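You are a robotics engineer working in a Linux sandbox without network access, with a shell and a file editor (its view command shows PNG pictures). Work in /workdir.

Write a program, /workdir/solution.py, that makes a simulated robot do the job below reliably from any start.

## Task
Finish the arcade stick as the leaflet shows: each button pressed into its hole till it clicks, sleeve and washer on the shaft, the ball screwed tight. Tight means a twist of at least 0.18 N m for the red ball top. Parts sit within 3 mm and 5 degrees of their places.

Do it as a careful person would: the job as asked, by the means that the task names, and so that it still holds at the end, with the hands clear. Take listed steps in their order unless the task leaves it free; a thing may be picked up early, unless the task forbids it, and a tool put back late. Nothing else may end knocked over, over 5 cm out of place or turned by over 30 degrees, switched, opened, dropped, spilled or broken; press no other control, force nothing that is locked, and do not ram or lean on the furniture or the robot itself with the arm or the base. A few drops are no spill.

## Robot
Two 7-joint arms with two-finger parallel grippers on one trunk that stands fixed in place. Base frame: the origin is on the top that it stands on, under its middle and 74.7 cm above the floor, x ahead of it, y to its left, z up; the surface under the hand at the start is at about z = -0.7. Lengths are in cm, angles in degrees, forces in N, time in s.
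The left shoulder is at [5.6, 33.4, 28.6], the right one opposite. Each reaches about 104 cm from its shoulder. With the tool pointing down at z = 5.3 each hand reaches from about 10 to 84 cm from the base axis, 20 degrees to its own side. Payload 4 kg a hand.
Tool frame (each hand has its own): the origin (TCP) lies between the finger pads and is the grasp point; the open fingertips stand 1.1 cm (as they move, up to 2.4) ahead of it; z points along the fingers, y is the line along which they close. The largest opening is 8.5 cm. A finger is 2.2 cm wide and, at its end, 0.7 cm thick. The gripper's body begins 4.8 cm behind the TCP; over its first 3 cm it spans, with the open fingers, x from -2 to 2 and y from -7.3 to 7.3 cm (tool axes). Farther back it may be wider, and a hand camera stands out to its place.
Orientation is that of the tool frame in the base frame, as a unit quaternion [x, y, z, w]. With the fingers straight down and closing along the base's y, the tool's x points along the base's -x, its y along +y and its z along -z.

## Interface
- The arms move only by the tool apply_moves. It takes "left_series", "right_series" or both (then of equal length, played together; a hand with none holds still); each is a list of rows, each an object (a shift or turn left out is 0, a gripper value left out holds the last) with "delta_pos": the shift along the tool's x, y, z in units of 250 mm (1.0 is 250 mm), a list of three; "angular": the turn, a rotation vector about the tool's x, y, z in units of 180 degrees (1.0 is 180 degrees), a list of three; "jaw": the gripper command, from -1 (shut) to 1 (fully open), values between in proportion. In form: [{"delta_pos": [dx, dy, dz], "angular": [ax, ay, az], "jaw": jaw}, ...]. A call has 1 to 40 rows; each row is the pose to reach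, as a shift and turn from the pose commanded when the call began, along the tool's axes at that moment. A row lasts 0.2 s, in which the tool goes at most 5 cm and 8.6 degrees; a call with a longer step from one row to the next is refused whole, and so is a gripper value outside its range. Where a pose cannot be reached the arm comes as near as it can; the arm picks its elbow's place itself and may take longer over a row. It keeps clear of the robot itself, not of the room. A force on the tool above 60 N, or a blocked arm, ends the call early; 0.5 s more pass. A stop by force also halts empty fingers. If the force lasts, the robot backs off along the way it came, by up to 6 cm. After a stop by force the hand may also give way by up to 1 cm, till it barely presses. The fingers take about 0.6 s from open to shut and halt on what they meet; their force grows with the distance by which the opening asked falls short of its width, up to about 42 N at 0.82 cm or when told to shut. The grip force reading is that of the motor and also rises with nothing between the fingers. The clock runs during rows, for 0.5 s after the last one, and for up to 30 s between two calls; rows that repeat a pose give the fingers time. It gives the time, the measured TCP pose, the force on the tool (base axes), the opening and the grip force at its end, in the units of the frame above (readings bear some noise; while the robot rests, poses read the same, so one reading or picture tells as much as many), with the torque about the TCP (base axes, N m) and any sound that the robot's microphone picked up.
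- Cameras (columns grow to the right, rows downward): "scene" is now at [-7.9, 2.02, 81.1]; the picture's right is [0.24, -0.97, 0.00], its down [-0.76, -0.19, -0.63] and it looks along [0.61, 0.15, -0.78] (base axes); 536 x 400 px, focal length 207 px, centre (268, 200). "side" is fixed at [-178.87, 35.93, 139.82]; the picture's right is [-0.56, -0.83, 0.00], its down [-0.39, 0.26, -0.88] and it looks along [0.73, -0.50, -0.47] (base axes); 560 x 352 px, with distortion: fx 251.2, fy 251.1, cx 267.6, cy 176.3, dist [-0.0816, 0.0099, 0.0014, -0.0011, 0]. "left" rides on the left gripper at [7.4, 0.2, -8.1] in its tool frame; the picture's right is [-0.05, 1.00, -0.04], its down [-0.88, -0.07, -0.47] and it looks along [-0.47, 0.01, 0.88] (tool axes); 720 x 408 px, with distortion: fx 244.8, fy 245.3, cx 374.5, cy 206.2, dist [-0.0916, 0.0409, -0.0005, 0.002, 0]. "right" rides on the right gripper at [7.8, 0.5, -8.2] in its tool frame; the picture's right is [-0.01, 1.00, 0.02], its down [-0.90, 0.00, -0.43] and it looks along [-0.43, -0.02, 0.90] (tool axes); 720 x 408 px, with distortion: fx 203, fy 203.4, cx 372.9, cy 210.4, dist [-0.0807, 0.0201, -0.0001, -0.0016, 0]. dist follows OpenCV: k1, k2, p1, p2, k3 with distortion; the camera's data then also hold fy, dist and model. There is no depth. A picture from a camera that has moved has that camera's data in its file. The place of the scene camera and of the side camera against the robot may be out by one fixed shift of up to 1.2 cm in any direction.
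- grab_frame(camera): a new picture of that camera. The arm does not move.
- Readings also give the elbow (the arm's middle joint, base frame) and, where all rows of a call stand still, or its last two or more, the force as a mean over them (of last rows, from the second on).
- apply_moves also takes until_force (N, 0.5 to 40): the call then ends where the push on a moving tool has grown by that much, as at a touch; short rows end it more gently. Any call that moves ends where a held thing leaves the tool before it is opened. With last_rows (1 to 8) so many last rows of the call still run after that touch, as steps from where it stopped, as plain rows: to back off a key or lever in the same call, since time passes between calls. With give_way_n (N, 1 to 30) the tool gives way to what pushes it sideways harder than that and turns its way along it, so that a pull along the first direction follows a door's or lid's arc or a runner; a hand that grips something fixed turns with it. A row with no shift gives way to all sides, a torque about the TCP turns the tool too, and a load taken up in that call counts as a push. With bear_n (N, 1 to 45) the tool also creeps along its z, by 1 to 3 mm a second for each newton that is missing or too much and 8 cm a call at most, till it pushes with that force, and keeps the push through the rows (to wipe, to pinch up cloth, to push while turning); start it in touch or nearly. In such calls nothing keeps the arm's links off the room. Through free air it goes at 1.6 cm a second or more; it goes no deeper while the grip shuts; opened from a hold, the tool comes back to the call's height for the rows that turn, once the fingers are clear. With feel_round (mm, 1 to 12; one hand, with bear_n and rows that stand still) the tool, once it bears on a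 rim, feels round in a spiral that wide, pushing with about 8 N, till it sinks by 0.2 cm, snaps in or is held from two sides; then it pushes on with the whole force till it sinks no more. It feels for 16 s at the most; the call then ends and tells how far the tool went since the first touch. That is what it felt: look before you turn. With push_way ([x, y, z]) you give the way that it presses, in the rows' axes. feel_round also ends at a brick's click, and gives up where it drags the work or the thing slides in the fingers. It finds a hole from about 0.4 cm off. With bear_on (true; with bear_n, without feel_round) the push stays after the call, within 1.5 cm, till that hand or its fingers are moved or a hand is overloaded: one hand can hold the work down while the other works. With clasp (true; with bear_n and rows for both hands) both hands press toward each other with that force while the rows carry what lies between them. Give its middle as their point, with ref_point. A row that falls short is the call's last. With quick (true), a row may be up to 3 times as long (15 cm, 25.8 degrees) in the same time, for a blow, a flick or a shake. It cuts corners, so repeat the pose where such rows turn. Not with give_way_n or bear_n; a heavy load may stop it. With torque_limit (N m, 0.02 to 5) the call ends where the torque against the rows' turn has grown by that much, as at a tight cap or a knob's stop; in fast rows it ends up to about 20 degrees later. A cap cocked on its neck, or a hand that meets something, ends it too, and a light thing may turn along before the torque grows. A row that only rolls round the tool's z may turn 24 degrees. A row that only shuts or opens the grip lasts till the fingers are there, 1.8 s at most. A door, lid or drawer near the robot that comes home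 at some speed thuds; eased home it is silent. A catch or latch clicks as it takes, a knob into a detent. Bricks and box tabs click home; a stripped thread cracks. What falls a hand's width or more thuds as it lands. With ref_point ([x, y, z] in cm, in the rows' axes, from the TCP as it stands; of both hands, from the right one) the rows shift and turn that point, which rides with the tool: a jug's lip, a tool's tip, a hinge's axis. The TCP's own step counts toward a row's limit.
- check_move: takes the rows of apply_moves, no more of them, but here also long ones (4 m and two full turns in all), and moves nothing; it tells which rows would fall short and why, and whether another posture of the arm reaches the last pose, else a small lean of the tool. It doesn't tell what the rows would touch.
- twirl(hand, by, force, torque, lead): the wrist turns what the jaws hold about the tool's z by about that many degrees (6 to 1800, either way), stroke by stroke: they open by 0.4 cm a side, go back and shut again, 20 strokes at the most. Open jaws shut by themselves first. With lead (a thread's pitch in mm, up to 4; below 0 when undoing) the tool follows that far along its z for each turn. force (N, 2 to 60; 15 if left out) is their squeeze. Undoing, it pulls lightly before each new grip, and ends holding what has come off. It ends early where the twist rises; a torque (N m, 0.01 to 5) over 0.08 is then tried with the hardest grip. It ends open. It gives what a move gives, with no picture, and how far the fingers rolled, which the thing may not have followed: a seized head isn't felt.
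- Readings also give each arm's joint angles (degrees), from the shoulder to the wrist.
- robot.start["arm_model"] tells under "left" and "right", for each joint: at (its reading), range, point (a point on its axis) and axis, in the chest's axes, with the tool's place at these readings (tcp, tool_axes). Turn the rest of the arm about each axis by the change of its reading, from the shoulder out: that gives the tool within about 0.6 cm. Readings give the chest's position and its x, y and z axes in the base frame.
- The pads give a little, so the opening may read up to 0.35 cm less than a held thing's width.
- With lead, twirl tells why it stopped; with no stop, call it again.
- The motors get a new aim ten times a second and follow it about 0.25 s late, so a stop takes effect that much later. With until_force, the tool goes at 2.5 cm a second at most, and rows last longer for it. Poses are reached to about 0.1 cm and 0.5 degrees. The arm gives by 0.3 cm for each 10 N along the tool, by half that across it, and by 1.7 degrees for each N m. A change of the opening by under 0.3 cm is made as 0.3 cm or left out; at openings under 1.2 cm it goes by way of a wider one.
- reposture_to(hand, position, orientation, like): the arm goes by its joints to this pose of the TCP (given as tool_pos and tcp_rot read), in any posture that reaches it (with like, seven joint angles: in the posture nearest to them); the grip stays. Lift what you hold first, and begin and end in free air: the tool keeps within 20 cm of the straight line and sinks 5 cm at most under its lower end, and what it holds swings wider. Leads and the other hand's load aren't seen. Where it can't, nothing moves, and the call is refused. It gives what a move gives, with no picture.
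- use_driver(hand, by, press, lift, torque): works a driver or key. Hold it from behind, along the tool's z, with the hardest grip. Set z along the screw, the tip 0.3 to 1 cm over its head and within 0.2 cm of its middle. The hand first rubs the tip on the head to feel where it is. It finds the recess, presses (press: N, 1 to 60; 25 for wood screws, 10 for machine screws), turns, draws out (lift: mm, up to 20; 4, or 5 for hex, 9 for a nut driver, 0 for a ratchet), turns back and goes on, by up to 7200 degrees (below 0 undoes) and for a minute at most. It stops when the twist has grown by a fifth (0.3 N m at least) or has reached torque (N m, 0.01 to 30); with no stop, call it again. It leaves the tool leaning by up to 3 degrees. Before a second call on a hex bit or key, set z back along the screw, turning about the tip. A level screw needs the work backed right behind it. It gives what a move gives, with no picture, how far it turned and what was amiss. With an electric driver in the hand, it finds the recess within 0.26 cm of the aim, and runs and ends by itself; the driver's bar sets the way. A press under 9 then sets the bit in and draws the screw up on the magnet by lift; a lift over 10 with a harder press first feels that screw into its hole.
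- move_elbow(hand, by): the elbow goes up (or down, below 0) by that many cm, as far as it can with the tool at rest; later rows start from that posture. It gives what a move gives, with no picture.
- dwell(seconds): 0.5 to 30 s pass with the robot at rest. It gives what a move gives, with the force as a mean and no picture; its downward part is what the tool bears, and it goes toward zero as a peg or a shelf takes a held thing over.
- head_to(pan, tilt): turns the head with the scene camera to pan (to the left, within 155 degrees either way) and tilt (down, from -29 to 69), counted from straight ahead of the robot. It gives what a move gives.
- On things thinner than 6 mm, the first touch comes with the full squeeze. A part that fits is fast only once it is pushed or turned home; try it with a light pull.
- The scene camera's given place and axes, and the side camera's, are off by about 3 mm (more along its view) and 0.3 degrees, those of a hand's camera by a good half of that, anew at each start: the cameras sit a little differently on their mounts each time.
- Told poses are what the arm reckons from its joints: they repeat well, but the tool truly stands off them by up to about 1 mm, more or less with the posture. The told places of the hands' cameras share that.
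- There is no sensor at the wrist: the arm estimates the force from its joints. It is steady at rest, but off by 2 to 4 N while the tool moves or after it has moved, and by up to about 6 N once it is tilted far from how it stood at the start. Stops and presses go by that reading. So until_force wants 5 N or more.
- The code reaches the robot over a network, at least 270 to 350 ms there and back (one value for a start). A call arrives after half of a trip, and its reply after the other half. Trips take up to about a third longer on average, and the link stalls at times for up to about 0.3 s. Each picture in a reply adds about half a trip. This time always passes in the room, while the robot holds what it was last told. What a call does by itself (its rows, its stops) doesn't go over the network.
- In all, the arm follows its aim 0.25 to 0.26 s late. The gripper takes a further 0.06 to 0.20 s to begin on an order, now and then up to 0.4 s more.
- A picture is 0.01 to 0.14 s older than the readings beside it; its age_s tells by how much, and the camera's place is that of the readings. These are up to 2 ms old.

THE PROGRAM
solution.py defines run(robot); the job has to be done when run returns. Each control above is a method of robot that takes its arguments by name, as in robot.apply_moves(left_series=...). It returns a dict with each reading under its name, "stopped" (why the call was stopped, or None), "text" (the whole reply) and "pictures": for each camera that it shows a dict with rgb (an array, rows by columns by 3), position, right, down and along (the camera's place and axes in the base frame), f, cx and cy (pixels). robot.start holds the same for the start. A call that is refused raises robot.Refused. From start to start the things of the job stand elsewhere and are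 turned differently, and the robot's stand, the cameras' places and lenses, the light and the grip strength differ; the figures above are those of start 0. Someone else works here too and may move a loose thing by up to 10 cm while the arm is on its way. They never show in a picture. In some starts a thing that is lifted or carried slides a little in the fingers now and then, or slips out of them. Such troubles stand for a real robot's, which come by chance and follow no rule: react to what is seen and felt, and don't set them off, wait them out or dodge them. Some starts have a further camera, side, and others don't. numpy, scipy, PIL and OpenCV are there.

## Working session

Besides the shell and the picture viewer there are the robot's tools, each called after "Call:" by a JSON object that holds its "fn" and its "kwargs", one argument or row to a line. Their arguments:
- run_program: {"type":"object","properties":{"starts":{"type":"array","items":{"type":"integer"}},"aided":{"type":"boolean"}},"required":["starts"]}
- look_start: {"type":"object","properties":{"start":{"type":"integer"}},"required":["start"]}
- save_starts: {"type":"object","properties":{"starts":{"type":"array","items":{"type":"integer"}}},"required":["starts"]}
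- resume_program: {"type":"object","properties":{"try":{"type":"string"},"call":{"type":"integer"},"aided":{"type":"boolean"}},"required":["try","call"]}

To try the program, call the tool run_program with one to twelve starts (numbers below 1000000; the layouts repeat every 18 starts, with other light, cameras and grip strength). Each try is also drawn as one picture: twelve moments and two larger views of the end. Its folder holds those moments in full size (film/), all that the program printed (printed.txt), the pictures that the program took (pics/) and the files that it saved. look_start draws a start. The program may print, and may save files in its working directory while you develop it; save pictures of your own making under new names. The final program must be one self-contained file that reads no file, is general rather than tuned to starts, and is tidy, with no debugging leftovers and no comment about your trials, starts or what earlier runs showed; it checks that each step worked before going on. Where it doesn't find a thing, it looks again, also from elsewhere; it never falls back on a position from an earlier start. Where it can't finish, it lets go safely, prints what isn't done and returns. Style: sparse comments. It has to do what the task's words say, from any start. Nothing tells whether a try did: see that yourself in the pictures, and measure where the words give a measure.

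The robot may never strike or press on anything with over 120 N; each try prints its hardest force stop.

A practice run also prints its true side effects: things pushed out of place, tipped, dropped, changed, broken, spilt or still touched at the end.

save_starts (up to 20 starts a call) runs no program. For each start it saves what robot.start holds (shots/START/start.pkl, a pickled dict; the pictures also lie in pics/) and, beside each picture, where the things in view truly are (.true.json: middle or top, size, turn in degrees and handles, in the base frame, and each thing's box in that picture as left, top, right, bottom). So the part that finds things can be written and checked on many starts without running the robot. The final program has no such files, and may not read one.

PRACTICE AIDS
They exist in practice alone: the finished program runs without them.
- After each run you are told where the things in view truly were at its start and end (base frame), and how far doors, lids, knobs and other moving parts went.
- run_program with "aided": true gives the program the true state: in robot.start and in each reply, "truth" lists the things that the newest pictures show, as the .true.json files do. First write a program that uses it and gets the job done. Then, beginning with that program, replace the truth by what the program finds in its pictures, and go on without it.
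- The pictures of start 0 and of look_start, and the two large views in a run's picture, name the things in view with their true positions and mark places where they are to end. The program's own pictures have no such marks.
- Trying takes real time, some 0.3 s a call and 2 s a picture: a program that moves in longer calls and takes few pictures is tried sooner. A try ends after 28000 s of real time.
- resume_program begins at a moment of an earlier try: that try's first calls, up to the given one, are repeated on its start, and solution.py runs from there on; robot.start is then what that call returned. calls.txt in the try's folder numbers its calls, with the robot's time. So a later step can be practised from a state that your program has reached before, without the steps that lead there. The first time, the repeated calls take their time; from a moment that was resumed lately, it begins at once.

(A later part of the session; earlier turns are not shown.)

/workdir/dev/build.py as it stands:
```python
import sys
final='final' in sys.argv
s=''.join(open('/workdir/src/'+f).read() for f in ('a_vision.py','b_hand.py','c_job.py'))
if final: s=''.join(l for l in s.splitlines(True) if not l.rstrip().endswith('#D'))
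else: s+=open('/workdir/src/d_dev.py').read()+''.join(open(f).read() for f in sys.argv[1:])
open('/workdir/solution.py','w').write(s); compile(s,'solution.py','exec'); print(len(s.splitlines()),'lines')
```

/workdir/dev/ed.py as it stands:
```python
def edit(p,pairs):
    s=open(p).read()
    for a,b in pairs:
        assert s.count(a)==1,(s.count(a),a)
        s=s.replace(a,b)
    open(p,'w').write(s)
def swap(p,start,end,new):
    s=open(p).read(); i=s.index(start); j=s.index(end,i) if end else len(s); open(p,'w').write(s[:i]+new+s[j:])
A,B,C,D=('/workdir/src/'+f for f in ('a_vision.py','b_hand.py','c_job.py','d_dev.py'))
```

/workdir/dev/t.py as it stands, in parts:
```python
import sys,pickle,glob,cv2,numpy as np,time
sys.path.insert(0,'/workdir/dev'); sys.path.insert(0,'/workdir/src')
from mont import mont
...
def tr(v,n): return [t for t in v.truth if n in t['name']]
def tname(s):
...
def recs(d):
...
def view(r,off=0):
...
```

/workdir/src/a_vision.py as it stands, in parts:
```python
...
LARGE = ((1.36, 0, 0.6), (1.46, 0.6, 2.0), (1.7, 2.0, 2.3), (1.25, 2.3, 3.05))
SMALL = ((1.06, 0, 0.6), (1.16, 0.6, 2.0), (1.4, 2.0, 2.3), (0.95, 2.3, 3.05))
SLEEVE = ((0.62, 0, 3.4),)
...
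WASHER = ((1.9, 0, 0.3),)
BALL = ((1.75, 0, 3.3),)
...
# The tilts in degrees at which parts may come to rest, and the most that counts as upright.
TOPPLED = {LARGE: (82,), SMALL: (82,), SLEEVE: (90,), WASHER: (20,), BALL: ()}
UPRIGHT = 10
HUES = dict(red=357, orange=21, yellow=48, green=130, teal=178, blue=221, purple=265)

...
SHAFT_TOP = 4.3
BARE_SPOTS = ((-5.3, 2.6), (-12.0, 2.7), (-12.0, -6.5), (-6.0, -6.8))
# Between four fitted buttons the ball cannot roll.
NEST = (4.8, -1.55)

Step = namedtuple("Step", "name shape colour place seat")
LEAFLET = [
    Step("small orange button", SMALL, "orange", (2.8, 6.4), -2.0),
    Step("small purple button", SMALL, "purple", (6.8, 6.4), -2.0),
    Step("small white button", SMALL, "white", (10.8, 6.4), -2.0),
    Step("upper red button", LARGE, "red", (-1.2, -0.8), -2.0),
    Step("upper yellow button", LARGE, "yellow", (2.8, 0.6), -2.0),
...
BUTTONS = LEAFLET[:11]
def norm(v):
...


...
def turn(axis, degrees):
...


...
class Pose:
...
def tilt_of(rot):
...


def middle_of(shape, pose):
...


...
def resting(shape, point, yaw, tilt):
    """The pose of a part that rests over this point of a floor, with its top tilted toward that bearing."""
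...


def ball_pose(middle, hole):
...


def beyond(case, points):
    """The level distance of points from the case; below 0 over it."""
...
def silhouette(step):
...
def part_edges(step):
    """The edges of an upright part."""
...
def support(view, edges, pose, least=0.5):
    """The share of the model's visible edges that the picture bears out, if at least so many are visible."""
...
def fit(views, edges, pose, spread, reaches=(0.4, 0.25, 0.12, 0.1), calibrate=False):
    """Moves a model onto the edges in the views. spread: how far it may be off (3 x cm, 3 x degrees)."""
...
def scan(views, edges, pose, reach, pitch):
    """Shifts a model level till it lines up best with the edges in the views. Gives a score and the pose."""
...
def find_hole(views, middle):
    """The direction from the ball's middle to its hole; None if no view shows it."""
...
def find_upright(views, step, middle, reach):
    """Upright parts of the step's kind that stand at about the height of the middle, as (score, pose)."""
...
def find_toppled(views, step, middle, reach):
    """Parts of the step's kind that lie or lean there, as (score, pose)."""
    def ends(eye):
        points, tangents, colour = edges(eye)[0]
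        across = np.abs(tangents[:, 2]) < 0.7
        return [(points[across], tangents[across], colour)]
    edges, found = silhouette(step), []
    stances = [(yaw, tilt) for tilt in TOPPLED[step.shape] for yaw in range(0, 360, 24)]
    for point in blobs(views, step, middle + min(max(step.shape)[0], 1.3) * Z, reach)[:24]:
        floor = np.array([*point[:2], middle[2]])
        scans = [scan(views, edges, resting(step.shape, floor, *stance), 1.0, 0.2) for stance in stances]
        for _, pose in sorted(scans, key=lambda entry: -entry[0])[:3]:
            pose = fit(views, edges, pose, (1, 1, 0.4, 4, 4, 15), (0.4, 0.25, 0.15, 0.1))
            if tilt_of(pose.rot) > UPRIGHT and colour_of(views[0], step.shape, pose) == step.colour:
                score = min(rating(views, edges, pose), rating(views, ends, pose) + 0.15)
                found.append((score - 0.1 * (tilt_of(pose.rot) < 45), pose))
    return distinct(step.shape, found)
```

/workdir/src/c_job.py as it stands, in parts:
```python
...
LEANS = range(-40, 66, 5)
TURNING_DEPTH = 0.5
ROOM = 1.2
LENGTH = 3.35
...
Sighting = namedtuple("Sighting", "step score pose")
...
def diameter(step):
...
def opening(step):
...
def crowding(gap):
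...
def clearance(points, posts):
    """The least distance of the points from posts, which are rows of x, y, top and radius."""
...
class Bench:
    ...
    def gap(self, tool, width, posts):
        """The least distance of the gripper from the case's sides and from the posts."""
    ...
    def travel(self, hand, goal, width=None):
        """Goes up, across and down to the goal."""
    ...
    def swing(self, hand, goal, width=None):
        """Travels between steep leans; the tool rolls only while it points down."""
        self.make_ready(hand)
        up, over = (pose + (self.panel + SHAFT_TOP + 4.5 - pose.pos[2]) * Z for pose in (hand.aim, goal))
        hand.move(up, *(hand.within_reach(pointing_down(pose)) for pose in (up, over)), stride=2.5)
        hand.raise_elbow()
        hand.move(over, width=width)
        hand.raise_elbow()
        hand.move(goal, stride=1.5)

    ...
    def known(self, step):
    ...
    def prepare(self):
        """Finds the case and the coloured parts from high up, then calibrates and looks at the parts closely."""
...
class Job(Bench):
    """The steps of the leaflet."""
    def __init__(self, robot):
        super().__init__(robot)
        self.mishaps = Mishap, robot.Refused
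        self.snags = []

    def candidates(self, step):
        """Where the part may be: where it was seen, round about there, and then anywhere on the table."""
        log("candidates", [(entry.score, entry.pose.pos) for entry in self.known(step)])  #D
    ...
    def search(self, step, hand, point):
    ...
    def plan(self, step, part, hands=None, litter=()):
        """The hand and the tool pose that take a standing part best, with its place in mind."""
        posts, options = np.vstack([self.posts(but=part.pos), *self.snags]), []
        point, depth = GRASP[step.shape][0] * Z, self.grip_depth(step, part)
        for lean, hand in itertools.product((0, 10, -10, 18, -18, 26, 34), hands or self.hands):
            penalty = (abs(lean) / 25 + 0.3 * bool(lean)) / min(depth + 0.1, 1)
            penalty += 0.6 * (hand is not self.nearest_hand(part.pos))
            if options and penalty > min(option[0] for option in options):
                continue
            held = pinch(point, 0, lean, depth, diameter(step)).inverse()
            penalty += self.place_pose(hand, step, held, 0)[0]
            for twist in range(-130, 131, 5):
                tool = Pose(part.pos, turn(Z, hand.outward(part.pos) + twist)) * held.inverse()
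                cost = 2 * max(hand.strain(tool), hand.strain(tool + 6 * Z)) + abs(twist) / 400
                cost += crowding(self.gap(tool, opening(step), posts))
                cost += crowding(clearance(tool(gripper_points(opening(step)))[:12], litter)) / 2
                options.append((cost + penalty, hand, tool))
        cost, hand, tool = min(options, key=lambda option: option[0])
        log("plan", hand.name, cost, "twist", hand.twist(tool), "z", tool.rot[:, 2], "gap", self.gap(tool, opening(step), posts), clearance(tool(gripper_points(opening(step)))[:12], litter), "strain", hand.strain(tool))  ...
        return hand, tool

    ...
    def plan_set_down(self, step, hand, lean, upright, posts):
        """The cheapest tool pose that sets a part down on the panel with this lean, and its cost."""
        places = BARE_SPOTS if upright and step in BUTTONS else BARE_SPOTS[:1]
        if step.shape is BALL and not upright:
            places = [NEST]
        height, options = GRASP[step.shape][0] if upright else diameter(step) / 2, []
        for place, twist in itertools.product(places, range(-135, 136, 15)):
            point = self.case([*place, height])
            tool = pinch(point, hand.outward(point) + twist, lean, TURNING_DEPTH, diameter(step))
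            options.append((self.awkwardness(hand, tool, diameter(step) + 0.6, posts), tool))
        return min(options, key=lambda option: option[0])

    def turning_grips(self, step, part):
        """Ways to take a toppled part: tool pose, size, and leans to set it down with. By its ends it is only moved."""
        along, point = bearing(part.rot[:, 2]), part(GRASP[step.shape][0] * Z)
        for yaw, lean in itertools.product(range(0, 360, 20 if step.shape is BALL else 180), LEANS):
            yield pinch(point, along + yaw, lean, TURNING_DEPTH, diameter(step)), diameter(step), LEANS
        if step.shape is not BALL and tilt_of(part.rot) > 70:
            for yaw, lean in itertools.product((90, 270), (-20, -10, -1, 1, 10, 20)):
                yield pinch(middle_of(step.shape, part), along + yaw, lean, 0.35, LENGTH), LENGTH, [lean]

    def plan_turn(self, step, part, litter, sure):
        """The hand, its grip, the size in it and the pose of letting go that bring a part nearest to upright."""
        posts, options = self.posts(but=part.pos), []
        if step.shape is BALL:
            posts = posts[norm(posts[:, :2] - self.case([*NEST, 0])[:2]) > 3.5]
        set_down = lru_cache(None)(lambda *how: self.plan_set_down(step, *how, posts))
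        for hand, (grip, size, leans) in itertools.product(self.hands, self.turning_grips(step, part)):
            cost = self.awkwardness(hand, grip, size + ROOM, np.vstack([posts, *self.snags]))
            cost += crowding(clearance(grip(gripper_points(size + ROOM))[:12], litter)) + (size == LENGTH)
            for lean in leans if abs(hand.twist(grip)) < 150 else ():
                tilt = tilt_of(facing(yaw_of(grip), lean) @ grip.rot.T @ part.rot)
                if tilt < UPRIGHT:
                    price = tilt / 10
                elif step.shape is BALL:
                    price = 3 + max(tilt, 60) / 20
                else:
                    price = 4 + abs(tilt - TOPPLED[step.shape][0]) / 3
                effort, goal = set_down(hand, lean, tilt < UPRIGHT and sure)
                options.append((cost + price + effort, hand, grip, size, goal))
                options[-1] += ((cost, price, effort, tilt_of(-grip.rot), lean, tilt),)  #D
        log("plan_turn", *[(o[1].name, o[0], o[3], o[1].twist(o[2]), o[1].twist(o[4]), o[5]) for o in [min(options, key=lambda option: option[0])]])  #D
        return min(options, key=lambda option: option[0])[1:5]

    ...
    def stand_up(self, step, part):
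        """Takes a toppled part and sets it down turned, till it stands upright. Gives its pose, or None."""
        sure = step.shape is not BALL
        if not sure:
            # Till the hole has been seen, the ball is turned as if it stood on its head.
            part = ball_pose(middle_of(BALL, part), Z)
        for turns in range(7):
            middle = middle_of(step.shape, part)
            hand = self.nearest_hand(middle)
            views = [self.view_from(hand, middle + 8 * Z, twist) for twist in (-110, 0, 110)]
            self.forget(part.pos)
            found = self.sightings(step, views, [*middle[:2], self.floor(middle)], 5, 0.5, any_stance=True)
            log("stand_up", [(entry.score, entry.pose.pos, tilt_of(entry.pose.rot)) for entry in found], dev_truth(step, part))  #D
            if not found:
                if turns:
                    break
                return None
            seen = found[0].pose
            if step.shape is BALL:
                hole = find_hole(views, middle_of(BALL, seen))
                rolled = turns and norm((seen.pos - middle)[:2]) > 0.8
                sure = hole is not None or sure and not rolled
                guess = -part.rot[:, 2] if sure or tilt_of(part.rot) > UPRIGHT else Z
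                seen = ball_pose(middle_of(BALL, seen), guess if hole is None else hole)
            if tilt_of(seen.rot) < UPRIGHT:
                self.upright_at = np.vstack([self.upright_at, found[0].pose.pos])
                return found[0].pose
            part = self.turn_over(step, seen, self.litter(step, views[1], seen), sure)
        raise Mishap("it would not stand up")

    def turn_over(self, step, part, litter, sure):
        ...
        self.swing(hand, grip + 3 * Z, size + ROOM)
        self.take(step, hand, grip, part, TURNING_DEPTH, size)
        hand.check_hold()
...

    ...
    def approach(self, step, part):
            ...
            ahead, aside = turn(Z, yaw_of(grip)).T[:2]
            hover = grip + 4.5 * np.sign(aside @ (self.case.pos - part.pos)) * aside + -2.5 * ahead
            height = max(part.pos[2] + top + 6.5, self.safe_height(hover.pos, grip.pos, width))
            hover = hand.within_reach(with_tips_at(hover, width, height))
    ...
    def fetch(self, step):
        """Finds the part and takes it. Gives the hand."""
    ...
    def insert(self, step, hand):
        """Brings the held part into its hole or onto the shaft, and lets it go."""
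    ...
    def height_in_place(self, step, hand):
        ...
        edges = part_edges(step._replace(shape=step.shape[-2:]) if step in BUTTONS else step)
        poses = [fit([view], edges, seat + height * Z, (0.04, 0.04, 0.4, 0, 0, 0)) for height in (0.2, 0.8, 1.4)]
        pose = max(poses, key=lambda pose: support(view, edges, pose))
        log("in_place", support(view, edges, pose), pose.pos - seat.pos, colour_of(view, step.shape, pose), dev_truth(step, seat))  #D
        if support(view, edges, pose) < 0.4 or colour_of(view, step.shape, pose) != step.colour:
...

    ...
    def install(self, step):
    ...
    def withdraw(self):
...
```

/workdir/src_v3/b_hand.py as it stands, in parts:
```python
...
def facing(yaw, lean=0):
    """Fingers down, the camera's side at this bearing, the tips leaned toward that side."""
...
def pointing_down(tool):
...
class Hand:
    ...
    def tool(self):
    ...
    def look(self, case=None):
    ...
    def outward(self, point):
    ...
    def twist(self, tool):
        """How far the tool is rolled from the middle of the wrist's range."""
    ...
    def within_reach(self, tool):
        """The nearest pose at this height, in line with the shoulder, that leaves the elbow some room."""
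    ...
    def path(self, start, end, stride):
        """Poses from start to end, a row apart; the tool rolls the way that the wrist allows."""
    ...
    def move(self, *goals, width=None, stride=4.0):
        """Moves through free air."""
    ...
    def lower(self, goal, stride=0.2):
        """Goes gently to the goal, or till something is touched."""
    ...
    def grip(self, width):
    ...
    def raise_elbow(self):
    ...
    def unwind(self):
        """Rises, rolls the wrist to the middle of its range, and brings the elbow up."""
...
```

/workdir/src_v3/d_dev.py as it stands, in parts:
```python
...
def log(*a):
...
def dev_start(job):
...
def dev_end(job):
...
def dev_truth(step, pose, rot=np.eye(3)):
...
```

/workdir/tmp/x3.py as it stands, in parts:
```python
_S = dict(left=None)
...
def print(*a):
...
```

```bash
cd /workdir && cat > tmp/e.py <<'E'
import sys; sys.path.insert(0,'/workdir/dev')
from ed import *
edit(A,[
('''TOPPLED = {LARGE: (82,), SMALL: (82,), SLEEVE: (90,), WASHER: (20,), BALL: ()}
UPRIGHT = 10
''','''TOPPLED = {LARGE: 82, SMALL: 82, SLEEVE: 90, WASHER: 20, BALL: 110}
UPRIGHT = 10
# The tilts of a button that has fallen across a hole, and how deep it then dips in.
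COCKED = ((28, 1.3), (55, 1.0), (115, 0.4))
'''),
('''# Between four fitted buttons the ball cannot roll.
NEST = (4.8, -1.55)
''',''),
('''    edges, found = silhouette(step), []
    stances = [(yaw, tilt) for tilt in TOPPLED[step.shape] for yaw in range(0, 360, 24)]
''','''    if step.shape is BALL:
        return []
    edges, found = silhouette(step), []
    holes = views[0].case([(*button.place, 0.5) for button in BUTTONS])
'''),
('''        floor = np.array([*point[:2], middle[2]])
        scans = [scan(views, edges, resting(step.shape, floor, *stance), 1.0, 0.2) for stance in stances]
''','''        stances = [(TOPPLED[step.shape], middle[2])]
        if step in BUTTONS and norm(holes - point).min() < 2.5:
            stances += [(tilt, views[0].case.pos[2] - dip) for tilt, dip in COCKED]
        scans = [scan(views, edges, resting(step.shape, np.array([*point[:2], floor]), yaw, tilt), 1.0, 0.2)
                 for tilt, floor in stances for yaw in range(0, 360, 24)]
'''),
])
edit(C,[
("TURNING_DEPTH = 0.5\n","TURNING_DEPTH = {LARGE: 0.5, SMALL: 0.5, SLEEVE: 0.5, WASHER: 0.5, BALL: 0.9}\n"),
('''        up, over = (pose + (self.panel + SHAFT_TOP + 4.5 - pose.pos[2]) * Z for pose in (hand.aim, goal))
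        hand.move(up, *(hand.within_reach(pointing_down(pose)) for pose in (up, over)), stride=2.5)
        hand.raise_elbow()
''','''        up, over = (pose + max(self.panel + SHAFT_TOP + 4.5 - pose.pos[2], 0) * Z for pose in (hand.aim, goal))
        hand.move(up, hand.within_reach(pointing_down(up)), stride=2.5)
        self.travel(hand, hand.within_reach(pointing_down(over)))
'''),
('''                cost += crowding(self.gap(tool, opening(step), posts))
''','''                cost += crowding(self.gap(tool, opening(step), posts))
                if part.pos[2] < self.panel - 3:
                    cost += crowding(beyond(self.case, part.pos + 2.5 * tool.rot[:, 0]) - 1) / 8
'''),
('''        if step.shape is BALL and not upright:
            places = [NEST]
''',''),
("twist, lean, TURNING_DEPTH, diameter(step))","twist, lean, TURNING_DEPTH[step.shape], diameter(step))"),
("along + yaw, lean, TURNING_DEPTH, diameter(step))","along + yaw, lean, TURNING_DEPTH[step.shape], diameter(step))"),
("grip, part, TURNING_DEPTH, size)","grip, part, TURNING_DEPTH[step.shape], size)"),
('''        if step.shape is BALL:
            posts = posts[norm(posts[:, :2] - self.case([*NEST, 0])[:2]) > 3.5]
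''',''),
('''            for lean in leans if abs(hand.twist(grip)) < 150 else ():
''','''            cost += 0 if sure else 2 * self.chance.random()
            for lean in leans if abs(hand.twist(grip)) < 150 else ():
'''),
('''                if tilt < UPRIGHT:
                    price = tilt / 10
                elif step.shape is BALL:
                    price = 3 + max(tilt, 60) / 20
                else:
                    price = 4 + abs(tilt - TOPPLED[step.shape][0]) / 3
                effort, goal = set_down(hand, lean, tilt < UPRIGHT and sure)
''','''                upright = sure and tilt < UPRIGHT * (2 if step.shape is BALL else 1)
                price = tilt / 8 if upright else 5 + abs(tilt - TOPPLED[step.shape]) / 3
                effort, goal = set_down(hand, lean, upright)
'''),
('''        self.snags = []

    def candidates''','''        self.snags = []
        self.chance = np.random.default_rng(0)

    def candidates'''),
('''        sure = step.shape is not BALL
        if not sure:
            # Till the hole has been seen, the ball is turned as if it stood on its head.
            part = ball_pose(middle_of(BALL, part), Z)
        for turns in range(7):
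''','''        sure = True
        for turns in range(8):
'''),
('''                hole = find_hole(views, middle_of(BALL, seen))
                rolled = turns and norm((seen.pos - middle)[:2]) > 0.8
                sure = hole is not None or sure and not rolled
                guess = -part.rot[:, 2] if sure or tilt_of(part.rot) > UPRIGHT else Z
                seen = ball_pose(middle_of(BALL, seen), guess if hole is None else hole)
            if tilt_of(seen.rot) < UPRIGHT:
''','''                # A ball whose hole is out of sight is turned over some way or other, till the hole shows.
                hole = find_hole(views, middle_of(BALL, seen))
                sure = turns > 0 and tilt_of(part.rot) < 2.5 * UPRIGHT and norm((seen.pos - middle)[:2]) < 1.2
                if hole is not None:
                    sure, seen = True, ball_pose(middle_of(BALL, seen), hole)
            if sure and tilt_of(seen.rot) < UPRIGHT:
'''),
('''            hover = grip + 4.5 * np.sign(aside @ (self.case.pos - part.pos)) * aside + -2.5 * ahead
''','''            side = np.sign(aside @ (self.case.pos - part.pos)) * (-1 if 0 < beyond(self.case, part.pos) < 4 else 1)
            hover = grip + 4.5 * side * aside + -2.5 * ahead
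'''),
('''        poses = [fit([view], edges, seat + height * Z, (0.04, 0.04, 0.4, 0, 0, 0)) for height in (0.2, 0.8, 1.4)]
        pose = max(poses, key=lambda pose: support(view, edges, pose))
        log("in_place", support(view, edges, pose), pose.pos - seat.pos,''','''        poses = [fit([view], edges, seat + height * Z, (0.04, 0.04, 0.4, tilt, tilt, 0))
                 for height in (0.2, 0.8, 1.4) for tilt in ((0, 6) if step in BUTTONS else (0,))]
        pose = max(poses, key=lambda pose: support(view, edges, pose) - (tilt_of(pose.rot) / 35) ** 2)
        log("in_place", support(view, edges, pose), pose.pos - seat.pos, tilt_of(pose.rot),'''),
])
E
python3 tmp/e.py; cat > tmp/s.py <<'E'
import sys; sys.path.insert(0,'/workdir/dev')
from t import *
for s,i,ns,place in ((9,1,(78,80),75),(9,1,(107,109),98),(12,5,(186,188),183),(12,5,(206,208),225),(4,1,(76,78),71),(4,1,(80,82,84),None)):
    R=recs('/workdir/runs/022_start%d'%s); st=LEAFLET[i]
    ns=[min(R,key=lambda k:abs(k-n)) for n in ns]; vs=[view(R[n]) for n in ns]; c=vs[0].case
    t=min(tr(vs[-1],tname(st)),key=lambda t:norm(t['centre']-c.pos)); m=np.array([*t['centre'][:2],c.pos[2]]); t0=time.time()
    print(s,ns,'true tilt',t['tilt'],'toppled',[(round(a,2),round(tilt_of(p.rot)),middle_of(st.shape,p)-t['centre']) for a,p in find_toppled(vs,st,m,4)],'upright',[round(a,2) for h in (0,1.8) for a,p in find_upright(vs,st,m-h*Z,4)],'%.1fs'%(time.time()-t0))
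    if place:
        v=view(R[place]); v.case=None; seat=Pose(c([*st.place,st.seat])); E=part_edges(st._replace(shape=st.shape[-2:]))
        P=[fit([v],E,seat+h*Z,(.04,.04,.4,k,k,0)) for h in(.2,.8,1.4) for k in(0,6)]
        print('    in place',[(round(support(v,E,p),2),round(tilt_of(p.rot)),round(p.pos[2]-seat.pos[2],1)) for p in P])
E
python3 tmp/s.py | sed 's/np.float64//g; s/array//g'
```

```text
9 [78, 80] true tilt 18 toppled [((0.69), 19, ([-0.02,  0.11, -0.03]))] upright [(0.48), (0.24)] 0.9s
    in place [((0.28), 0, (0.7)), ((0.26), 3, (0.3)), ((0.27), 0, (0.8)), ((0.28), 2, (0.9)), ((0.2), 0, (1.3)), ((0.27), 7, (1.5))]
9 [107, 109] true tilt 11 toppled [((0.64), 31, ([-0.3 , -0.06, -0.1 ]))] upright [(0.58), (0.6)] 0.8s
    in place [((0.3), 0, (0.5)), ((0.31), 3, (0.3)), ((0.28), 0, (0.8)), ((0.38), 6, (0.8)), ((0.24), 0, (1.2)), ((0.66), 8, (1.4))]
12 [186, 188] true tilt 37 toppled [((0.64), 31, ([ 0.05, -0.09,  0.  ]))] upright [(0.39), (0.42)] 0.5s
    in place [((0.37), 0, (0.4)), ((0.73), 10, (0.6)), ((0.35), 0, (0.5)), ((0.75), 12, (0.8)), ((0.35), 0, (0.5)), ((0.42), 4, (0.7))]
12 [206, 208] true tilt 37 toppled [((0.73), 30, ([-0.02, -0.12, -0.16]))] upright [(0.41), (0.53)] 0.5s
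    in place [((0.33), 0, (0.5)), ((0.74), 10, (0.7)), ((0.33), 0, (0.6)), ((0.78), 11, (0.9)), ((0.34), 0, (0.6)), ((0.47), 6, (0.7))]
4 [76, 78] true tilt 116 toppled [((0.75), 119, ([-0.08, -0.04,  0.  ]))] upright [(0.29), (0.41)] 0.5s
    in place [((0.02), 0, (0.4)), ((0.02), 2, (0.4)), ((0.05), 0, (1.3)), ((0.05), 5, (1.0)), ((0.05), 0, (1.4)), ((0.05), 3, (1.4))]
4 [80, 82, 84] true tilt 116 toppled [((0.73), 118, ([-0.08, -0.04, -0.02]))] upright [(0.26), (0.34)] 0.7s
```

```bash
cd /workdir && cat > tmp/e.py <<'E'
import sys; sys.path.insert(0,'/workdir/dev')
from ed import *
edit(A,[("COCKED = ((28, 1.3), (55, 1.0), (115, 0.4))","COCKED = ((14, 1.0), (35, 1.4), (58, 0.9), (115, 0.4))")])
edit(C,[
('''        poses = [fit([view], edges, seat + height * Z, (0.04, 0.04, 0.4, tilt, tilt, 0))
                 for height in (0.2, 0.8, 1.4) for tilt in ((0, 6) if step in BUTTONS else (0,))]
        pose = max(poses, key=lambda pose: support(view, edges, pose) - (tilt_of(pose.rot) / 35) ** 2)
        log("in_place", support(view, edges, pose), pose.pos - seat.pos, tilt_of(pose.rot),''','''        poses = [fit([view], edges, seat + height * Z, (0.04, 0.04, 0.4, 0, 0, 0)) for height in (0.2, 0.8, 1.4)]
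        pose = max(poses, key=lambda pose: support(view, edges, pose))
        log("in_place", support(view, edges, pose), pose.pos - seat.pos,''')])
E
python3 tmp/e.py; python3 tmp/s.py | sed 's/np.float64//g; s/array//g' | grep -v "in place"; grep -h in_place runs/021*/log.txt runs/017*/log.txt | grep -v "black" | awk '{print $4}' | sort -n | head -12 | tr '\n' ' '
```

```text
9 [78, 80] true tilt 18 toppled [((0.7), 14, ([-0.06,  0.11, -0.06]))] upright [(0.48), (0.24)] 1.0s
9 [107, 109] true tilt 11 toppled [((0.73), 14, ([0.02, 0.01, 0.  ]))] upright [(0.58), (0.6)] 1.0s
12 [186, 188] true tilt 37 toppled [((0.56), 34, ([-0.06,  0.2 , -0.05]))] upright [(0.39), (0.42)] 0.6s
12 [206, 208] true tilt 37 toppled [((0.73), 33, ([-0.04, -0.11, -0.19]))] upright [(0.41), (0.53)] 0.6s
4 [76, 78] true tilt 116 toppled [((0.75), 119, ([-0.08, -0.04,  0.  ]))] upright [(0.29), (0.41)] 0.5s
4 [80, 82, 84] true tilt 116 toppled [((0.73), 118, ([-0.08, -0.04, -0.02]))] upright [(0.26), (0.34)] 0.8s
0.35 0.42 0.65 0.69 0.70 0.72 0.73 0.73 0.73 0.74 0.74 0.75 
```

```bash
cd /workdir && cat > tmp/x4.py <<'E'


def roll_ball(job, rng, home):
    step = LEAFLET[13]
    log("===== ball fetch")
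    job.snags = []
    hand = job.fetch(step)
    hand.look(); log("RESULT", dev_truth(step, hand.tool * hand.held))
    for _ in range(99):
        spot = home + turn(Z, rng.uniform(0, 360))[:, 0] * rng.uniform(3, 10)
        if clearance(spot[None], job.posts(but=(hand.tool * hand.held).pos)) > 2.4 and beyond(job.case, spot) > 4: break
    yaw = hand.outward(spot) + rng.uniform(-50, 50)
    tool = Pose(rot=facing(yaw, rng.uniform(60, 75)))
    tool += spot * (1, 1, 0) + (job.table + 4.5) * Z - middle_of(BALL, tool * hand.held)
    job.swing(hand, tool + 2 * Z); hand.lower(tool, 0.6)
    hand.grip(hand.width + 1.5); hand.move(hand.aim + 8 * Z); hand.move(pointing_down(hand.aim))
    job.upright_at = job.upright_at[:0]; job.loose.append(Sighting(step, 1.5, Pose(home)))
    for hand in job.hands: hand.lost_at = None


def run(robot):
    job = Job(robot); dev_start(job)
    rng = np.random.default_rng(int(abs(robot.start["right_tool_pos"][1]) * 1000) + SEED)
    job.prepare()
    Job.screw = lambda self, step, hand: hand.unwind()
    _see = Job.see_held
    def see(self, step, hand, view):
        _see(self, step, hand, view)
        if _S.get("hover") and beyond(self.case, hand.tool.pos) < 0:
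            _S["hover"] = False
            hand.move(hand.aim + turn(Z, rng.uniform(0, 360))[:, 0] * rng.uniform(0.2, 1.2)); _S["left"] = 0
            hand.move(hand.aim)
    Job.see_held = see
    for i in ORDER:
        _S["hover"] = i in SLIPS
        try:
            if i == 13:
                home = max(job.known(LEAFLET[13]), key=lambda e: e.pose.pos[0]).pose.pos
                for k in range(3): roll_ball(job, rng, home)
            job.install(LEAFLET[i])
        except job.mishaps as m:
            print("FAILED", m); log("FAILED", m); job.withdraw()
    job.withdraw()
    dev_end(job)
E
cat > tmp/p.py <<'E'
SEED=2; ORDER=(2,4,13); SLIPS=(2,4)
E
python3 dev/build.py tmp/x3.py tmp/x4.py tmp/p.py
```

```text
1700 lines
```

Call:
{"fn": "run_program", "kwargs": {
  "starts": [0,8,10,12,13,15],
  "aided": true
}}

```text
start 0: the program ran to its end; ended at 1160 s after 537 calls; force stops 0; side effects: none; picture: runs/023_start0/film.png
truly, at the start (base frame, cm): arcade stick case middle [55.6, -3.3, 3.7], turned 135.0 degrees; shaft sleeve middle [67.6, -29.2, 1.5], turned 140.0 degrees; dust washer middle [75.3, -26.8, 0.7], turned 137.0 degrees; large red button middle [31.1, 17.8, 1.4], turned -13.0 degrees; large yellow button middle [24.7, 11.3, 1.4], turned 139.0 degrees; large green button middle [36.6, 19.8, 1.4], turned -110.0 degrees; large blue button middle [39.0, 28.5, 1.4], turned 162.0 degrees; large white button middle [39.6, 16.3, 1.4], turned -2.0 degrees; large red button middle [31.3, 6.9, 1.4], turned -4.0 degrees; large yellow button middle [36.8, 10.9, 1.4], turned -4.0 degrees; large green button middle [43.8, 19.8, 1.4], turned -151.0 degrees; small orange button middle [77.1, -15.6, 1.4], turned 78.0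 degrees; small purple button middle [64.4, -21.9, 1.4], turned -38.0 degrees; small white button middle [72.3, -19.6, 1.4], turned -65.0 degrees; red ball top middle [81.0, -24.0, 1.5], turned -43.0 degrees; button tray middle [35.4, 16.2, -0.2], turned 137.0 degrees
truly, at the end (base frame, cm): arcade stick case middle [55.6, -3.4, 3.7], turned 135.0 degrees; shaft sleeve middle [67.6, -29.2, 1.5], turned 140.0 degrees; dust washer middle [75.3, -26.8, 0.7], turned 137.0 degrees; large red button middle [31.1, 17.8, 1.4], turned -13.0 degrees; large yellow button middle [24.7, 11.3, 1.4], turned 139.0 degrees; large green button middle [36.6, 19.8, 1.4], turned -110.0 degrees; large blue button middle [39.0, 28.5, 1.4], turned 162.0 degrees; large white button middle [39.6, 16.3, 1.4], turned -2.0 degrees; large red button middle [31.3, 6.9, 1.4], turned -4.0 degrees; large yellow button middle [53.2, -1.8, 3.5], turned -144.0 degrees; large green button middle [43.8, 19.8, 1.4], turned -151.0 degrees; small orange button middle [77.1, -15.6, 1.4], turned 78.0 degrees; small purple button middle [64.4, -21.9, 1.4], turned -38.0 degrees; small white button middle [43.4, -0.2, 3.5], turned -93.0 degrees; red ball top middle [63.3, -8.7, 9.4], turned -173.0 degrees; arcade stick leaflet middle [33.4, -26.5, 12.5], turned 149.0 degrees
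done 3 sim 1160 real 1182 cpu 81 MB 223

start 8: the program ran to its end; ended at 569 s after 262 calls; force stops 0; side effects: none; picture: runs/023_start8/film.png
truly, at the start (base frame, cm): arcade stick case middle [56.1, 3.6, 3.5], turned 140.0 degrees; shaft sleeve middle [71.7, -26.6, 1.3], turned -98.0 degrees; dust washer middle [76.7, -23.4, 0.5], turned -39.0 degrees; large red button middle [36.2, 23.9, 1.3], turned -18.0 degrees; large yellow button middle [33.3, 6.2, 1.3], turned 78.0 degrees; large green button middle [38.6, 18.5, 1.3], turned -151.0 degrees; large blue button middle [30.2, 20.8, 1.3], turned -29.0 degrees; large white button middle [37.5, 12.5, 1.3], turned 126.0 degrees; large red button middle [21.8, 5.4, 1.3], turned 56.0 degrees; large yellow button middle [29.5, 2.9, 1.3], turned -147.0 degrees; large green button middle [27.6, 12.9, 1.3], turned 36.0 degrees; small orange button middle [72.4, -19.5, 1.3], turned 10.0 degrees; small purple button middle [66.6, -22.9, 1.3], turned 78.0 degrees; small white button middle [77.6, -10.8, 1.3], turned -104.0 degrees; red ball top middle [81.8, -20.5, 1.3], turned 164.0 degrees; button tray middle [31.3, 13.4, -0.4], turned 143.0 degrees
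truly, at the end (base frame, cm): arcade stick case middle [56.1, 3.6, 3.5], turned 140.0 degrees; shaft sleeve middle [71.7, -26.6, 1.3], turned -98.0 degrees; dust washer middle [76.7, -23.4, 0.5], turned -39.0 degrees; large red button middle [36.2, 23.9, 1.3], turned -18.0 degrees; large yellow button middle [33.3, 6.2, 1.3], turned 78.0 degrees; large green button middle [38.6, 18.5, 1.3], turned -151.0 degrees; large blue button middle [30.2, 20.8, 1.3], turned -29.0 degrees; large white button middle [37.5, 12.5, 1.3], turned 126.0 degrees; large red button middle [21.8, 5.4, 1.3], turned 56.0 degrees; large yellow button middle [53.6, 4.9, 3.3], turned 5.0 degrees; large green button middle [27.6, 12.9, 1.3], turned 36.0 degrees; small orange button middle [72.4, -19.5, 1.3], turned 10.0 degrees; small purple button middle [66.6, -22.9, 1.3], turned 78.0 degrees; small white button middle [43.8, 5.7, 3.3], turned -71.0 degrees; red ball top middle [81.7, -20.6, 1.3], turned 165.0 degrees; arcade stick leaflet middle [32.8, -25.5, 12.4], turned 131.0 degrees
FAILED stopped in row 10 (right hand): the arm was blocked (upper arm on something outside); the commanded pose is now the measured one
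done 2 sim 569 real 602 cpu 73 MB 196

start 10: the program ran to its end; ended at 999 s after 440 calls; force stops 0; side effects: none; picture: runs/023_start10/film.png
truly, at the start (base frame, cm): arcade stick case middle [56.0, -4.2, 3.4], turned -123.0 degrees; dust washer middle [77.1, -29.6, 0.5], turned 136.0 degrees; large red button middle [45.2, 22.1, 1.2], turned -150.0 degrees; large yellow button middle [26.2, 12.3, 1.2], turned 142.0 degrees; large green button middle [33.8, 18.8, 1.2], turned -44.0 degrees; large blue button middle [37.0, 10.5, 1.2], turned 40.0 degrees; large white button middle [30.9, 14.3, 1.2], turned 176.0 degrees; large red button middle [32.1, 6.8, 1.2], turned -1.0 degrees; large yellow button middle [40.5, 27.1, 1.2], turned 36.0 degrees; large green button middle [37.5, 15.9, 1.2], turned -175.0 degrees; small orange button middle [67.4, -27.9, 1.2], turned 164.0 degrees; small purple button middle [77.5, -16.9, 1.2], turned -142.0 degrees; small white button middle [72.3, -23.4, 1.2], turned -23.0 degrees; red ball top middle [80.8, -24.3, 1.2], turned 161.0 degrees; button tray middle [34.9, 15.9, -0.4], turned 140.0 degrees
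truly, at the end (base frame, cm): arcade stick case middle [56.0, -4.2, 3.4], turned -123.0 degrees; shaft sleeve middle [68.9, -35.6, 1.2], turned 138.0 degrees; dust washer middle [77.0, -29.8, 0.5], turned 139.0 degrees; large red button middle [45.2, 22.1, 1.2], turned -150.0 degrees; large yellow button middle [55.0, -6.9, 3.2], turned 129.0 degrees; large green button middle [33.8, 18.8, 1.2], turned -44.0 degrees; large blue button middle [37.0, 10.5, 1.2], turned 40.0 degrees; large white button middle [30.9, 14.3, 1.2], turned 176.0 degrees; large red button middle [32.1, 6.8, 1.2], turned -1.0 degrees; large yellow button middle [40.5, 27.1, 1.2], turned 36.0 degrees; large green button middle [37.5, 15.9, 1.2], turned -175.0 degrees; small orange button middle [67.4, -27.9, 1.2], turned 164.0 degrees; small purple button middle [77.5, -16.9, 1.2], turned -142.0 degrees; small white button middle [55.6, -16.7, 3.2], turned -119.0 degrees; red ball top middle [60.6, -1.4, 5.2], turned 64.0 degrees
FAILED it would not stand up
done 2 sim 998 real 974 cpu 76 MB 223

start 12: the program ran to its end; ended at 1809 s after 835 calls; force stops 0; side effects: none; picture: runs/023_start12/film.png
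truly, at the start (base frame, cm): arcade stick case middle [54.0, -2.1, 4.4], turned 52.0 degrees; shaft sleeve middle [68.1, -25.0, 2.2], turned -172.0 degrees; dust washer middle [73.5, -21.1, 1.5], turned 130.0 degrees; large red button middle [28.1, 18.0, 2.2], turned -122.0 degrees; large yellow button middle [27.6, 11.9, 2.2], turned -86.0 degrees; large green button middle [24.1, 7.3, 2.2], turned 104.0 degrees; large blue button middle [28.0, 3.9, 2.2], turned -43.0 degrees; large white button middle [35.4, 16.4, 2.2], turned -68.0 degrees; large red button middle [39.8, 20.5, 2.2], turned 126.0 degrees; large yellow button middle [34.1, 24.0, 2.2], turned -105.0 degrees; large green button middle [33.3, 8.6, 2.2], turned 97.0 degrees; small orange button middle [62.0, -18.7, 2.2], turned -159.0 degrees; small purple button middle [68.1, -16.7, 2.2], turned 150.0 degrees; small white button middle [72.3, -9.8, 2.2], turned 179.0 degrees; red ball top middle [79.2, -18.1, 2.2], turned 10.0 degrees; button tray middle [30.8, 14.4, 0.6], turned 145.0 degrees
truly, at the end (base frame, cm): arcade stick case middle [54.0, -2.1, 4.4], turned 52.0 degrees; shaft sleeve middle [68.1, -25.1, 2.2], turned -172.0 degrees; dust washer middle [73.6, -21.3, 1.5], turned 130.0 degrees; large red button middle [28.1, 18.0, 2.2], turned -122.0 degrees; large yellow button middle [27.6, 11.9, 2.2], turned -86.0 degrees; large green button middle [24.1, 7.3, 2.2], turned 104.0 degrees; large blue button middle [28.0, 3.9, 2.2], turned -43.0 degrees; large white button middle [35.4, 16.4, 2.2], turned -68.0 degrees; large red button middle [39.8, 20.5, 2.2], turned 126.0 degrees; large yellow button middle [55.3, 0.5, 4.2], turned 100.0 degrees; large green button middle [33.3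, 8.6, 2.2], turned 97.0 degrees; small orange button middle [62.0, -18.8, 2.2], turned -159.0 degrees; small purple button middle [68.2, -16.8, 2.2], turned 150.0 degrees; small white button middle [55.7, 10.3, 4.2], turned 106.0 degrees; red ball top middle [84.4, -38.7, 1.8], turned 80.0 degrees
The ball top: stopped in row 7 (right hand): the held thing left the tool; the commanded pose is now the measured one.
The ball top: it is nowhere to be seen.
The ball top: it is nowhere to be seen.
The ball top: it is nowhere to be seen.
The ball top: it is nowhere to be seen.
FAILED the ball top could not be fitted
done 2 sim 1809 real 1767 cpu 95 MB 227

start 13: the program ran to its end; ended at 689 s after 333 calls; force stops 0; side effects: as ball on the floor; picture: runs/023_start13/film.png
truly, at the start (base frame, cm): arcade stick case middle [46.9, -8.2, 4.0], turned -41.0 degrees; shaft sleeve middle [65.5, -33.7, 1.8], turned -4.0 degrees; dust washer middle [68.8, -30.2, 1.1], turned -51.0 degrees; large red button middle [28.5, 9.6, 1.8], turned -74.0 degrees; large yellow button middle [31.0, 14.0, 1.8], turned 45.0 degrees; large green button middle [19.8, 11.5, 1.8], turned 28.0 degrees; large blue button middle [39.3, 17.1, 1.8], turned -179.0 degrees; large white button middle [24.9, 15.0, 1.8], turned 173.0 degrees; large red button middle [34.7, 22.2, 1.8], turned 18.0 degrees; large yellow button middle [27.1, 20.2, 1.8], turned -65.0 degrees; large green button middle [23.3, 5.5, 1.8], turned -166.0 degrees; small orange button middle [58.4, -32.1, 1.8], turned 53.0 degrees; small purple button middle [61.9, -26.1, 1.8], turned 90.0 degrees; small white button middle [66.9, -21.0, 1.8], turned -138.0 degrees; red ball top middle [72.4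, -26.7, 1.8], turned -70.0 degrees; button tray middle [28.3, 15.0, 0.2], turned 128.0 degrees
truly, at the end (base frame, cm): arcade stick case middle [46.9, -8.2, 4.0], turned -41.0 degrees; shaft sleeve middle [65.4, -33.7, 1.8], turned -4.0 degrees; dust washer middle [68.8, -30.2, 1.1], turned -51.0 degrees; large red button middle [28.5, 9.6, 1.8], turned -74.0 degrees; large yellow button middle [49.4, -9.6, 3.8], turned -55.0 degrees; large green button middle [19.8, 11.5, 1.8], turned 28.0 degrees; large blue button middle [39.3, 17.1, 1.8], turned -179.0 degrees; large white button middle [24.9, 15.0, 1.8], turned 173.0 degrees; large red button middle [34.7, 22.2, 1.8], turned 18.0 degrees; large yellow button middle [27.1, 20.2, 1.8], turned -65.0 degrees; large green button middle [23.3, 5.5, 1.8], turned -166.0 degrees; small orange button middle [58.4, -32.1, 1.8], turned 53.0 degrees; small purple button middle [61.9, -26.1, 1.8], turned 90.0 degrees; small white button middle [59.2, -10.6, 3.8], turned 102.0 degrees; red ball top middle [33.9, 22.2, -72.7], turned -34.0 degrees; teal t-shirt middle [72.6, -59.2, 4.0], its own corners (two of the hem, then the upper outer ends) [[79.0, -52.3, -0.1], [73.1, -61.2, -0.2], [70.0, -44.2, 0.8], [81.7, -59.0, -0.3]], the middle of its top edge [62.3, -64.1, 0.1], 12% lying open
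FAILED it is nowhere to be seen
done 2 sim 689 real 713 cpu 77 MB 223

start 15: the program ran to its end; ended at 1185 s after 541 calls; force stops 0; side effects: none; picture: runs/023_start15/film.png
truly, at the start (base frame, cm): arcade stick case middle [51.4, -2.3, 3.5], turned 51.0 degrees; shaft sleeve middle [61.2, -28.0, 1.3], turned 66.0 degrees; dust washer middle [69.3, -24.7, 0.6], turned -55.0 degrees; large red button middle [29.1, 11.6, 1.3], turned 34.0 degrees; large yellow button middle [31.1, 18.3, 1.3], turned -13.0 degrees; large green button middle [31.7, 25.0, 1.3], turned 159.0 degrees; large blue button middle [45.7, 18.8, 0.8], turned 113.0 degrees; large white button middle [19.0, 9.1, 1.3], turned 28.0 degrees; large red button middle [24.7, 6.6, 1.3], turned -110.0 degrees; large yellow button middle [24.7, 21.5, 1.3], turned 68.0 degrees; large green button middle [22.7, 16.0, 1.3], turned -50.0 degrees; small orange button middle [70.5, -14.9, 1.3], turned 41.0 degrees; small purple button middle [63.5, -20.0, 1.3], turned 96.0 degrees; small white button middle [60.1, -23.1, 1.3], turned -119.0 degrees; red ball top middle [75.1, -21.4, 1.3], turned 131.0 degrees; arcade stick leaflet middle [27.8, -24.9, 12.4], turned 131.0 degrees
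truly, at the end (base frame, cm): arcade stick case middle [51.4, -2.3, 3.5], turned 51.0 degrees; shaft sleeve middle [61.2, -28.0, 1.3], turned 66.0 degrees; dust washer middle [69.1, -24.5, 0.6], turned -57.0 degrees; large red button middle [29.1, 11.6, 1.3], turned 34.0 degrees; large yellow button middle [52.7, 0.3, 3.3], turned -177.0 degrees; large green button middle [31.7, 25.0, 1.3], turned 159.0 degrees; large blue button middle [45.7, 18.8, 0.8], turned 113.0 degrees; large white button middle [19.0, 9.1, 1.3], turned 28.0 degrees; large red button middle [24.7, 6.6, 1.3], turned -110.0 degrees; large yellow button middle [24.7, 21.5, 1.3], turned 68.0 degrees; large green button middle [22.7, 16.0, 1.3], turned -50.0 degrees; small orange button middle [70.4, -14.8, 1.3], turned 40.0 degrees; small purple button middle [63.5, -20.0, 1.3], turned 96.0 degrees; small white button middle [53.2, 10.2, 3.3], turned -82.0 degrees; red ball top middle [47.1, -10.6, 9.2], turned 130.0 degrees
The upper yellow button: it did not click.
done 3 sim 1184 real 1170 cpu 57 MB 225
```

```bash
cd /workdir && python3 tmp/lf.py 023 023 | sort -u; cat > tmp/bl.py <<'E'
import sys,re,glob
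for d in sorted(sum([glob.glob('/workdir/runs/%s*'%a) for a in sys.argv[1:]],[])):
    on=False; print('\n##',d[-11:],end='')
    for l in open(d+'/log.txt'):
        n=l.split()[0]
        if '=====' in l:
            on='ball' in l
            if on: print('\n',n,end=': ')
        if not on: continue
        if 'stand_up' in l:
            m=re.search(r'TRUTH-est \[(.*?)\].*tilt (\d+)',l); print(('none ' if 'stand_up []' in l else '')+('T%s d%.1f'%(m[2],sum(float(x)**2 for x in m[1].split()[:2])**.5) if m else '?'),end=' ')
        if ' hole ' in l: print('h'+l.split()[3],end=' ')
        if 'plan_turn' in l: a=re.findall(r'-?[\d.]+',l.split('plan_turn')[1]); print('(%s %.0f>%s)'%(l.split()[3][1],float(a[7]),a[8]),end='')
        if 'set down' in l: a=re.findall(r'-?[\d.]+',l.split('set down')[1]); print('->%.0f z%s |'%(float(a[3]),a[2]),end=' ')
        if 'RESULT' in l: print('RESULT',re.search(r'tilt (\d+)',l)[1],end=' ')
        if 'EVENT' in l or 'MISHAP' in l: print('['+n+l.split('s',1)[1][:90].strip()+']',end=' ')
E
python3 tmp/bl.py 023
```

```text
023_start12 arcade stick leaflet (236, [32.7, -24.5, 13.3]) -> 312 [31.9, -23.9, 13.3] 0

## /023_start0
 227: h0.02 RESULT 2 [247EVENT None  [right hand out of reach, approached as far as the arm can] [81.20 -29.06 12.] 
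 247: none T96 d10.4 T96 d0.1 h0.17 (r 20>-40)->111 z0.01 | T112 d0.3 h0.40 (r 35>65)->16 z-0.09 | T0 d0.3 h0.01 h0.00 RESULT 1 [333EVENT None  [right hand out of reach, approached as far as the arm can] [82.32 -21.93 12.] 
 333: T66 d3.4 h0.02 (r 40>65)->105 z-0.05 | T112 d1.6 h0.31 (r 25>-20)->111 z0.11 | T112 d0.7 h0.30 (r 25>-40)->109 z0.03 | T112 d0.4 h0.34 (r 40>65)->12 z-0.12 | T0 d0.1 h0.02 h0.00 RESULT 1 [456EVENT None  [right hand out of reach, approached as far as the arm can] [85.36 -30.46 12.] 
 456: [457EVENT None  [right hand out of reach, approached as far as the arm can] [84.02 -29.83 12.] T159 d7.1 h0.74 (r 30>-30)->108 z0.10 | T112 d0.2 h0.47 (r 40>65)->10 z-0.09 | T0 d0.1 h0.00 h0.00 
## 023_start10
 224: h0.01 RESULT 0 [244EVENT None  [right hand out of reach, approached as far as the arm can] [80.42 -31.63 13.] 
 244: T144 d2.9 h0.67 (r 25>-10)->110 z0.01 | T112 d3.9 h0.30 (r 10>20)->110 z-0.01 | T96 d0.4 h0.19 (r 20>0)->111 z0.04 | T144 d1.0 h0.72 (l 20>-40)->109 z-0.01 | T112 d0.2 h0.43 (r 20>0)->110 z-0.02 | T112 d2.3 h0.54 (l 55>-5)->111 z-0.02 | T112 d0.4 h0.28 (l 10>-25)->110 z0.01 | T112 d0.6 h0.36 (r 0>15)->110 z0.07 | 
## 023_start12
 251: h0.02 RESULT 1 
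 271: [274EVENT None  [right hand out of reach, approached as far as the arm can] [65.29 -25.35 33.] [275EVENT None  [right hand out of reach, approached as far as the arm can] [65.30 -25.37 33.] none T159 d9.8 T159 d0.1 h0.84 (r 30>-35)->110 z0.02 | T112 d0.3 h0.63 (r 40>65)->9 z2.20 | T144 d6.7 h0.60 (r 20>-40)->109 z0.03 | T112 d0.5 h0.35 (l 55>-40)->18 z-0.00 | T0 d0.4 h0.02 h0.00 RESULT 1 [411EVENT None  [right hand out of reach, approached as far as the arm can] [83.30 -24.82 13.] 
 411: none T180 d7.7 T180 d0.0 h0.89 (r 30>-40)->109 z-0.15 | T112 d0.3 h0.51 (r 40>65)->9 z2.08 | T0 d0.3 h0.03 h0.01 RESULT 0 [497EVENT None  [right hand out of reach, approached as far as the arm can] [83.23 -21.52 12.] 
 497: [500EVENT None  [right hand out of reach, approached as far as the arm can] [65.13 -23.79 33.] [501EVENT None  [right hand out of reach, approached as far as the arm can] [65.13 -23.82 33.] none T80 d20.5 T80 d0.1 h0.10 (r 65>-40)[530EVENT stopped in row 7 (right hand): the held thing left the tool; the commanded pose is] [530MISHAP stopped in row 7 (right hand): the held thing left the tool; the commanded pose is] none T52 d2.7 none T52 d0.1 none T52 d12.5 none T52 d0.1 none T52 d13.4 none T52 d0.1 none T52 d0.1 none T52 d0.2 [643MISHAP it is nowhere to be seen] none T52 d74.1 none T52 d43.1 none T52 d0.1 none T52 d0.3 [723MISHAP it is nowhere to be seen] none T52 d0.1 none T52 d0.1 [777MISHAP it is nowhere to be seen] none T52 d0.1 none T52 d0.1 [832MISHAP it is nowhere to be seen] 
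## 023_start13
 239: h0.00 RESULT 0 [259EVENT None thud, thud [] [73.61 -18.75 12.38]] 
 259: none T96 d62.2 none T96 d13.8 none T96 d0.4 
## 023_start15
 211: h0.01 RESULT 0 
 231: T81 d4.9 h0.05 (r 40>65)->105 z0.02 | T112 d1.2 h0.26 (l 40>55)->15 z-0.05 | T0 d0.3 h0.00 h0.00 RESULT 0 [311EVENT None  [right hand out of reach, approached as far as the arm can] [80.66 -27.94 12.] 
 311: none T144 d9.0 T144 d0.1 h0.78 (r 20>-20)->110 z-0.02 | T112 d0.7 h0.38 (r 40>65)->8 z-0.09 | T0 d0.2 h0.04 h0.01 RESULT 0 [396EVENT None  [right hand out of reach, approached as far as the arm can] [79.67 -21.25 11.] 
 396: none T96 d24.5 T96 d0.1 h0.04 (r 40>65)->105 z0.03 | T0 d0.7 h0.01 (r 65>-40)->105 z-0.04 | T144 d1.1 h0.77 (l 15>20)->111 z-0.13 | T112 d0.2 h0.40 (r 40>65)->11 z-0.08 | T0 d0.2 h0.02 h0.00 
## /023_start8
 243: h0.02 RESULT 2 [257EVENT stopped in row 10 (right hand): the arm was blocked (upper arm on something outside] 
```

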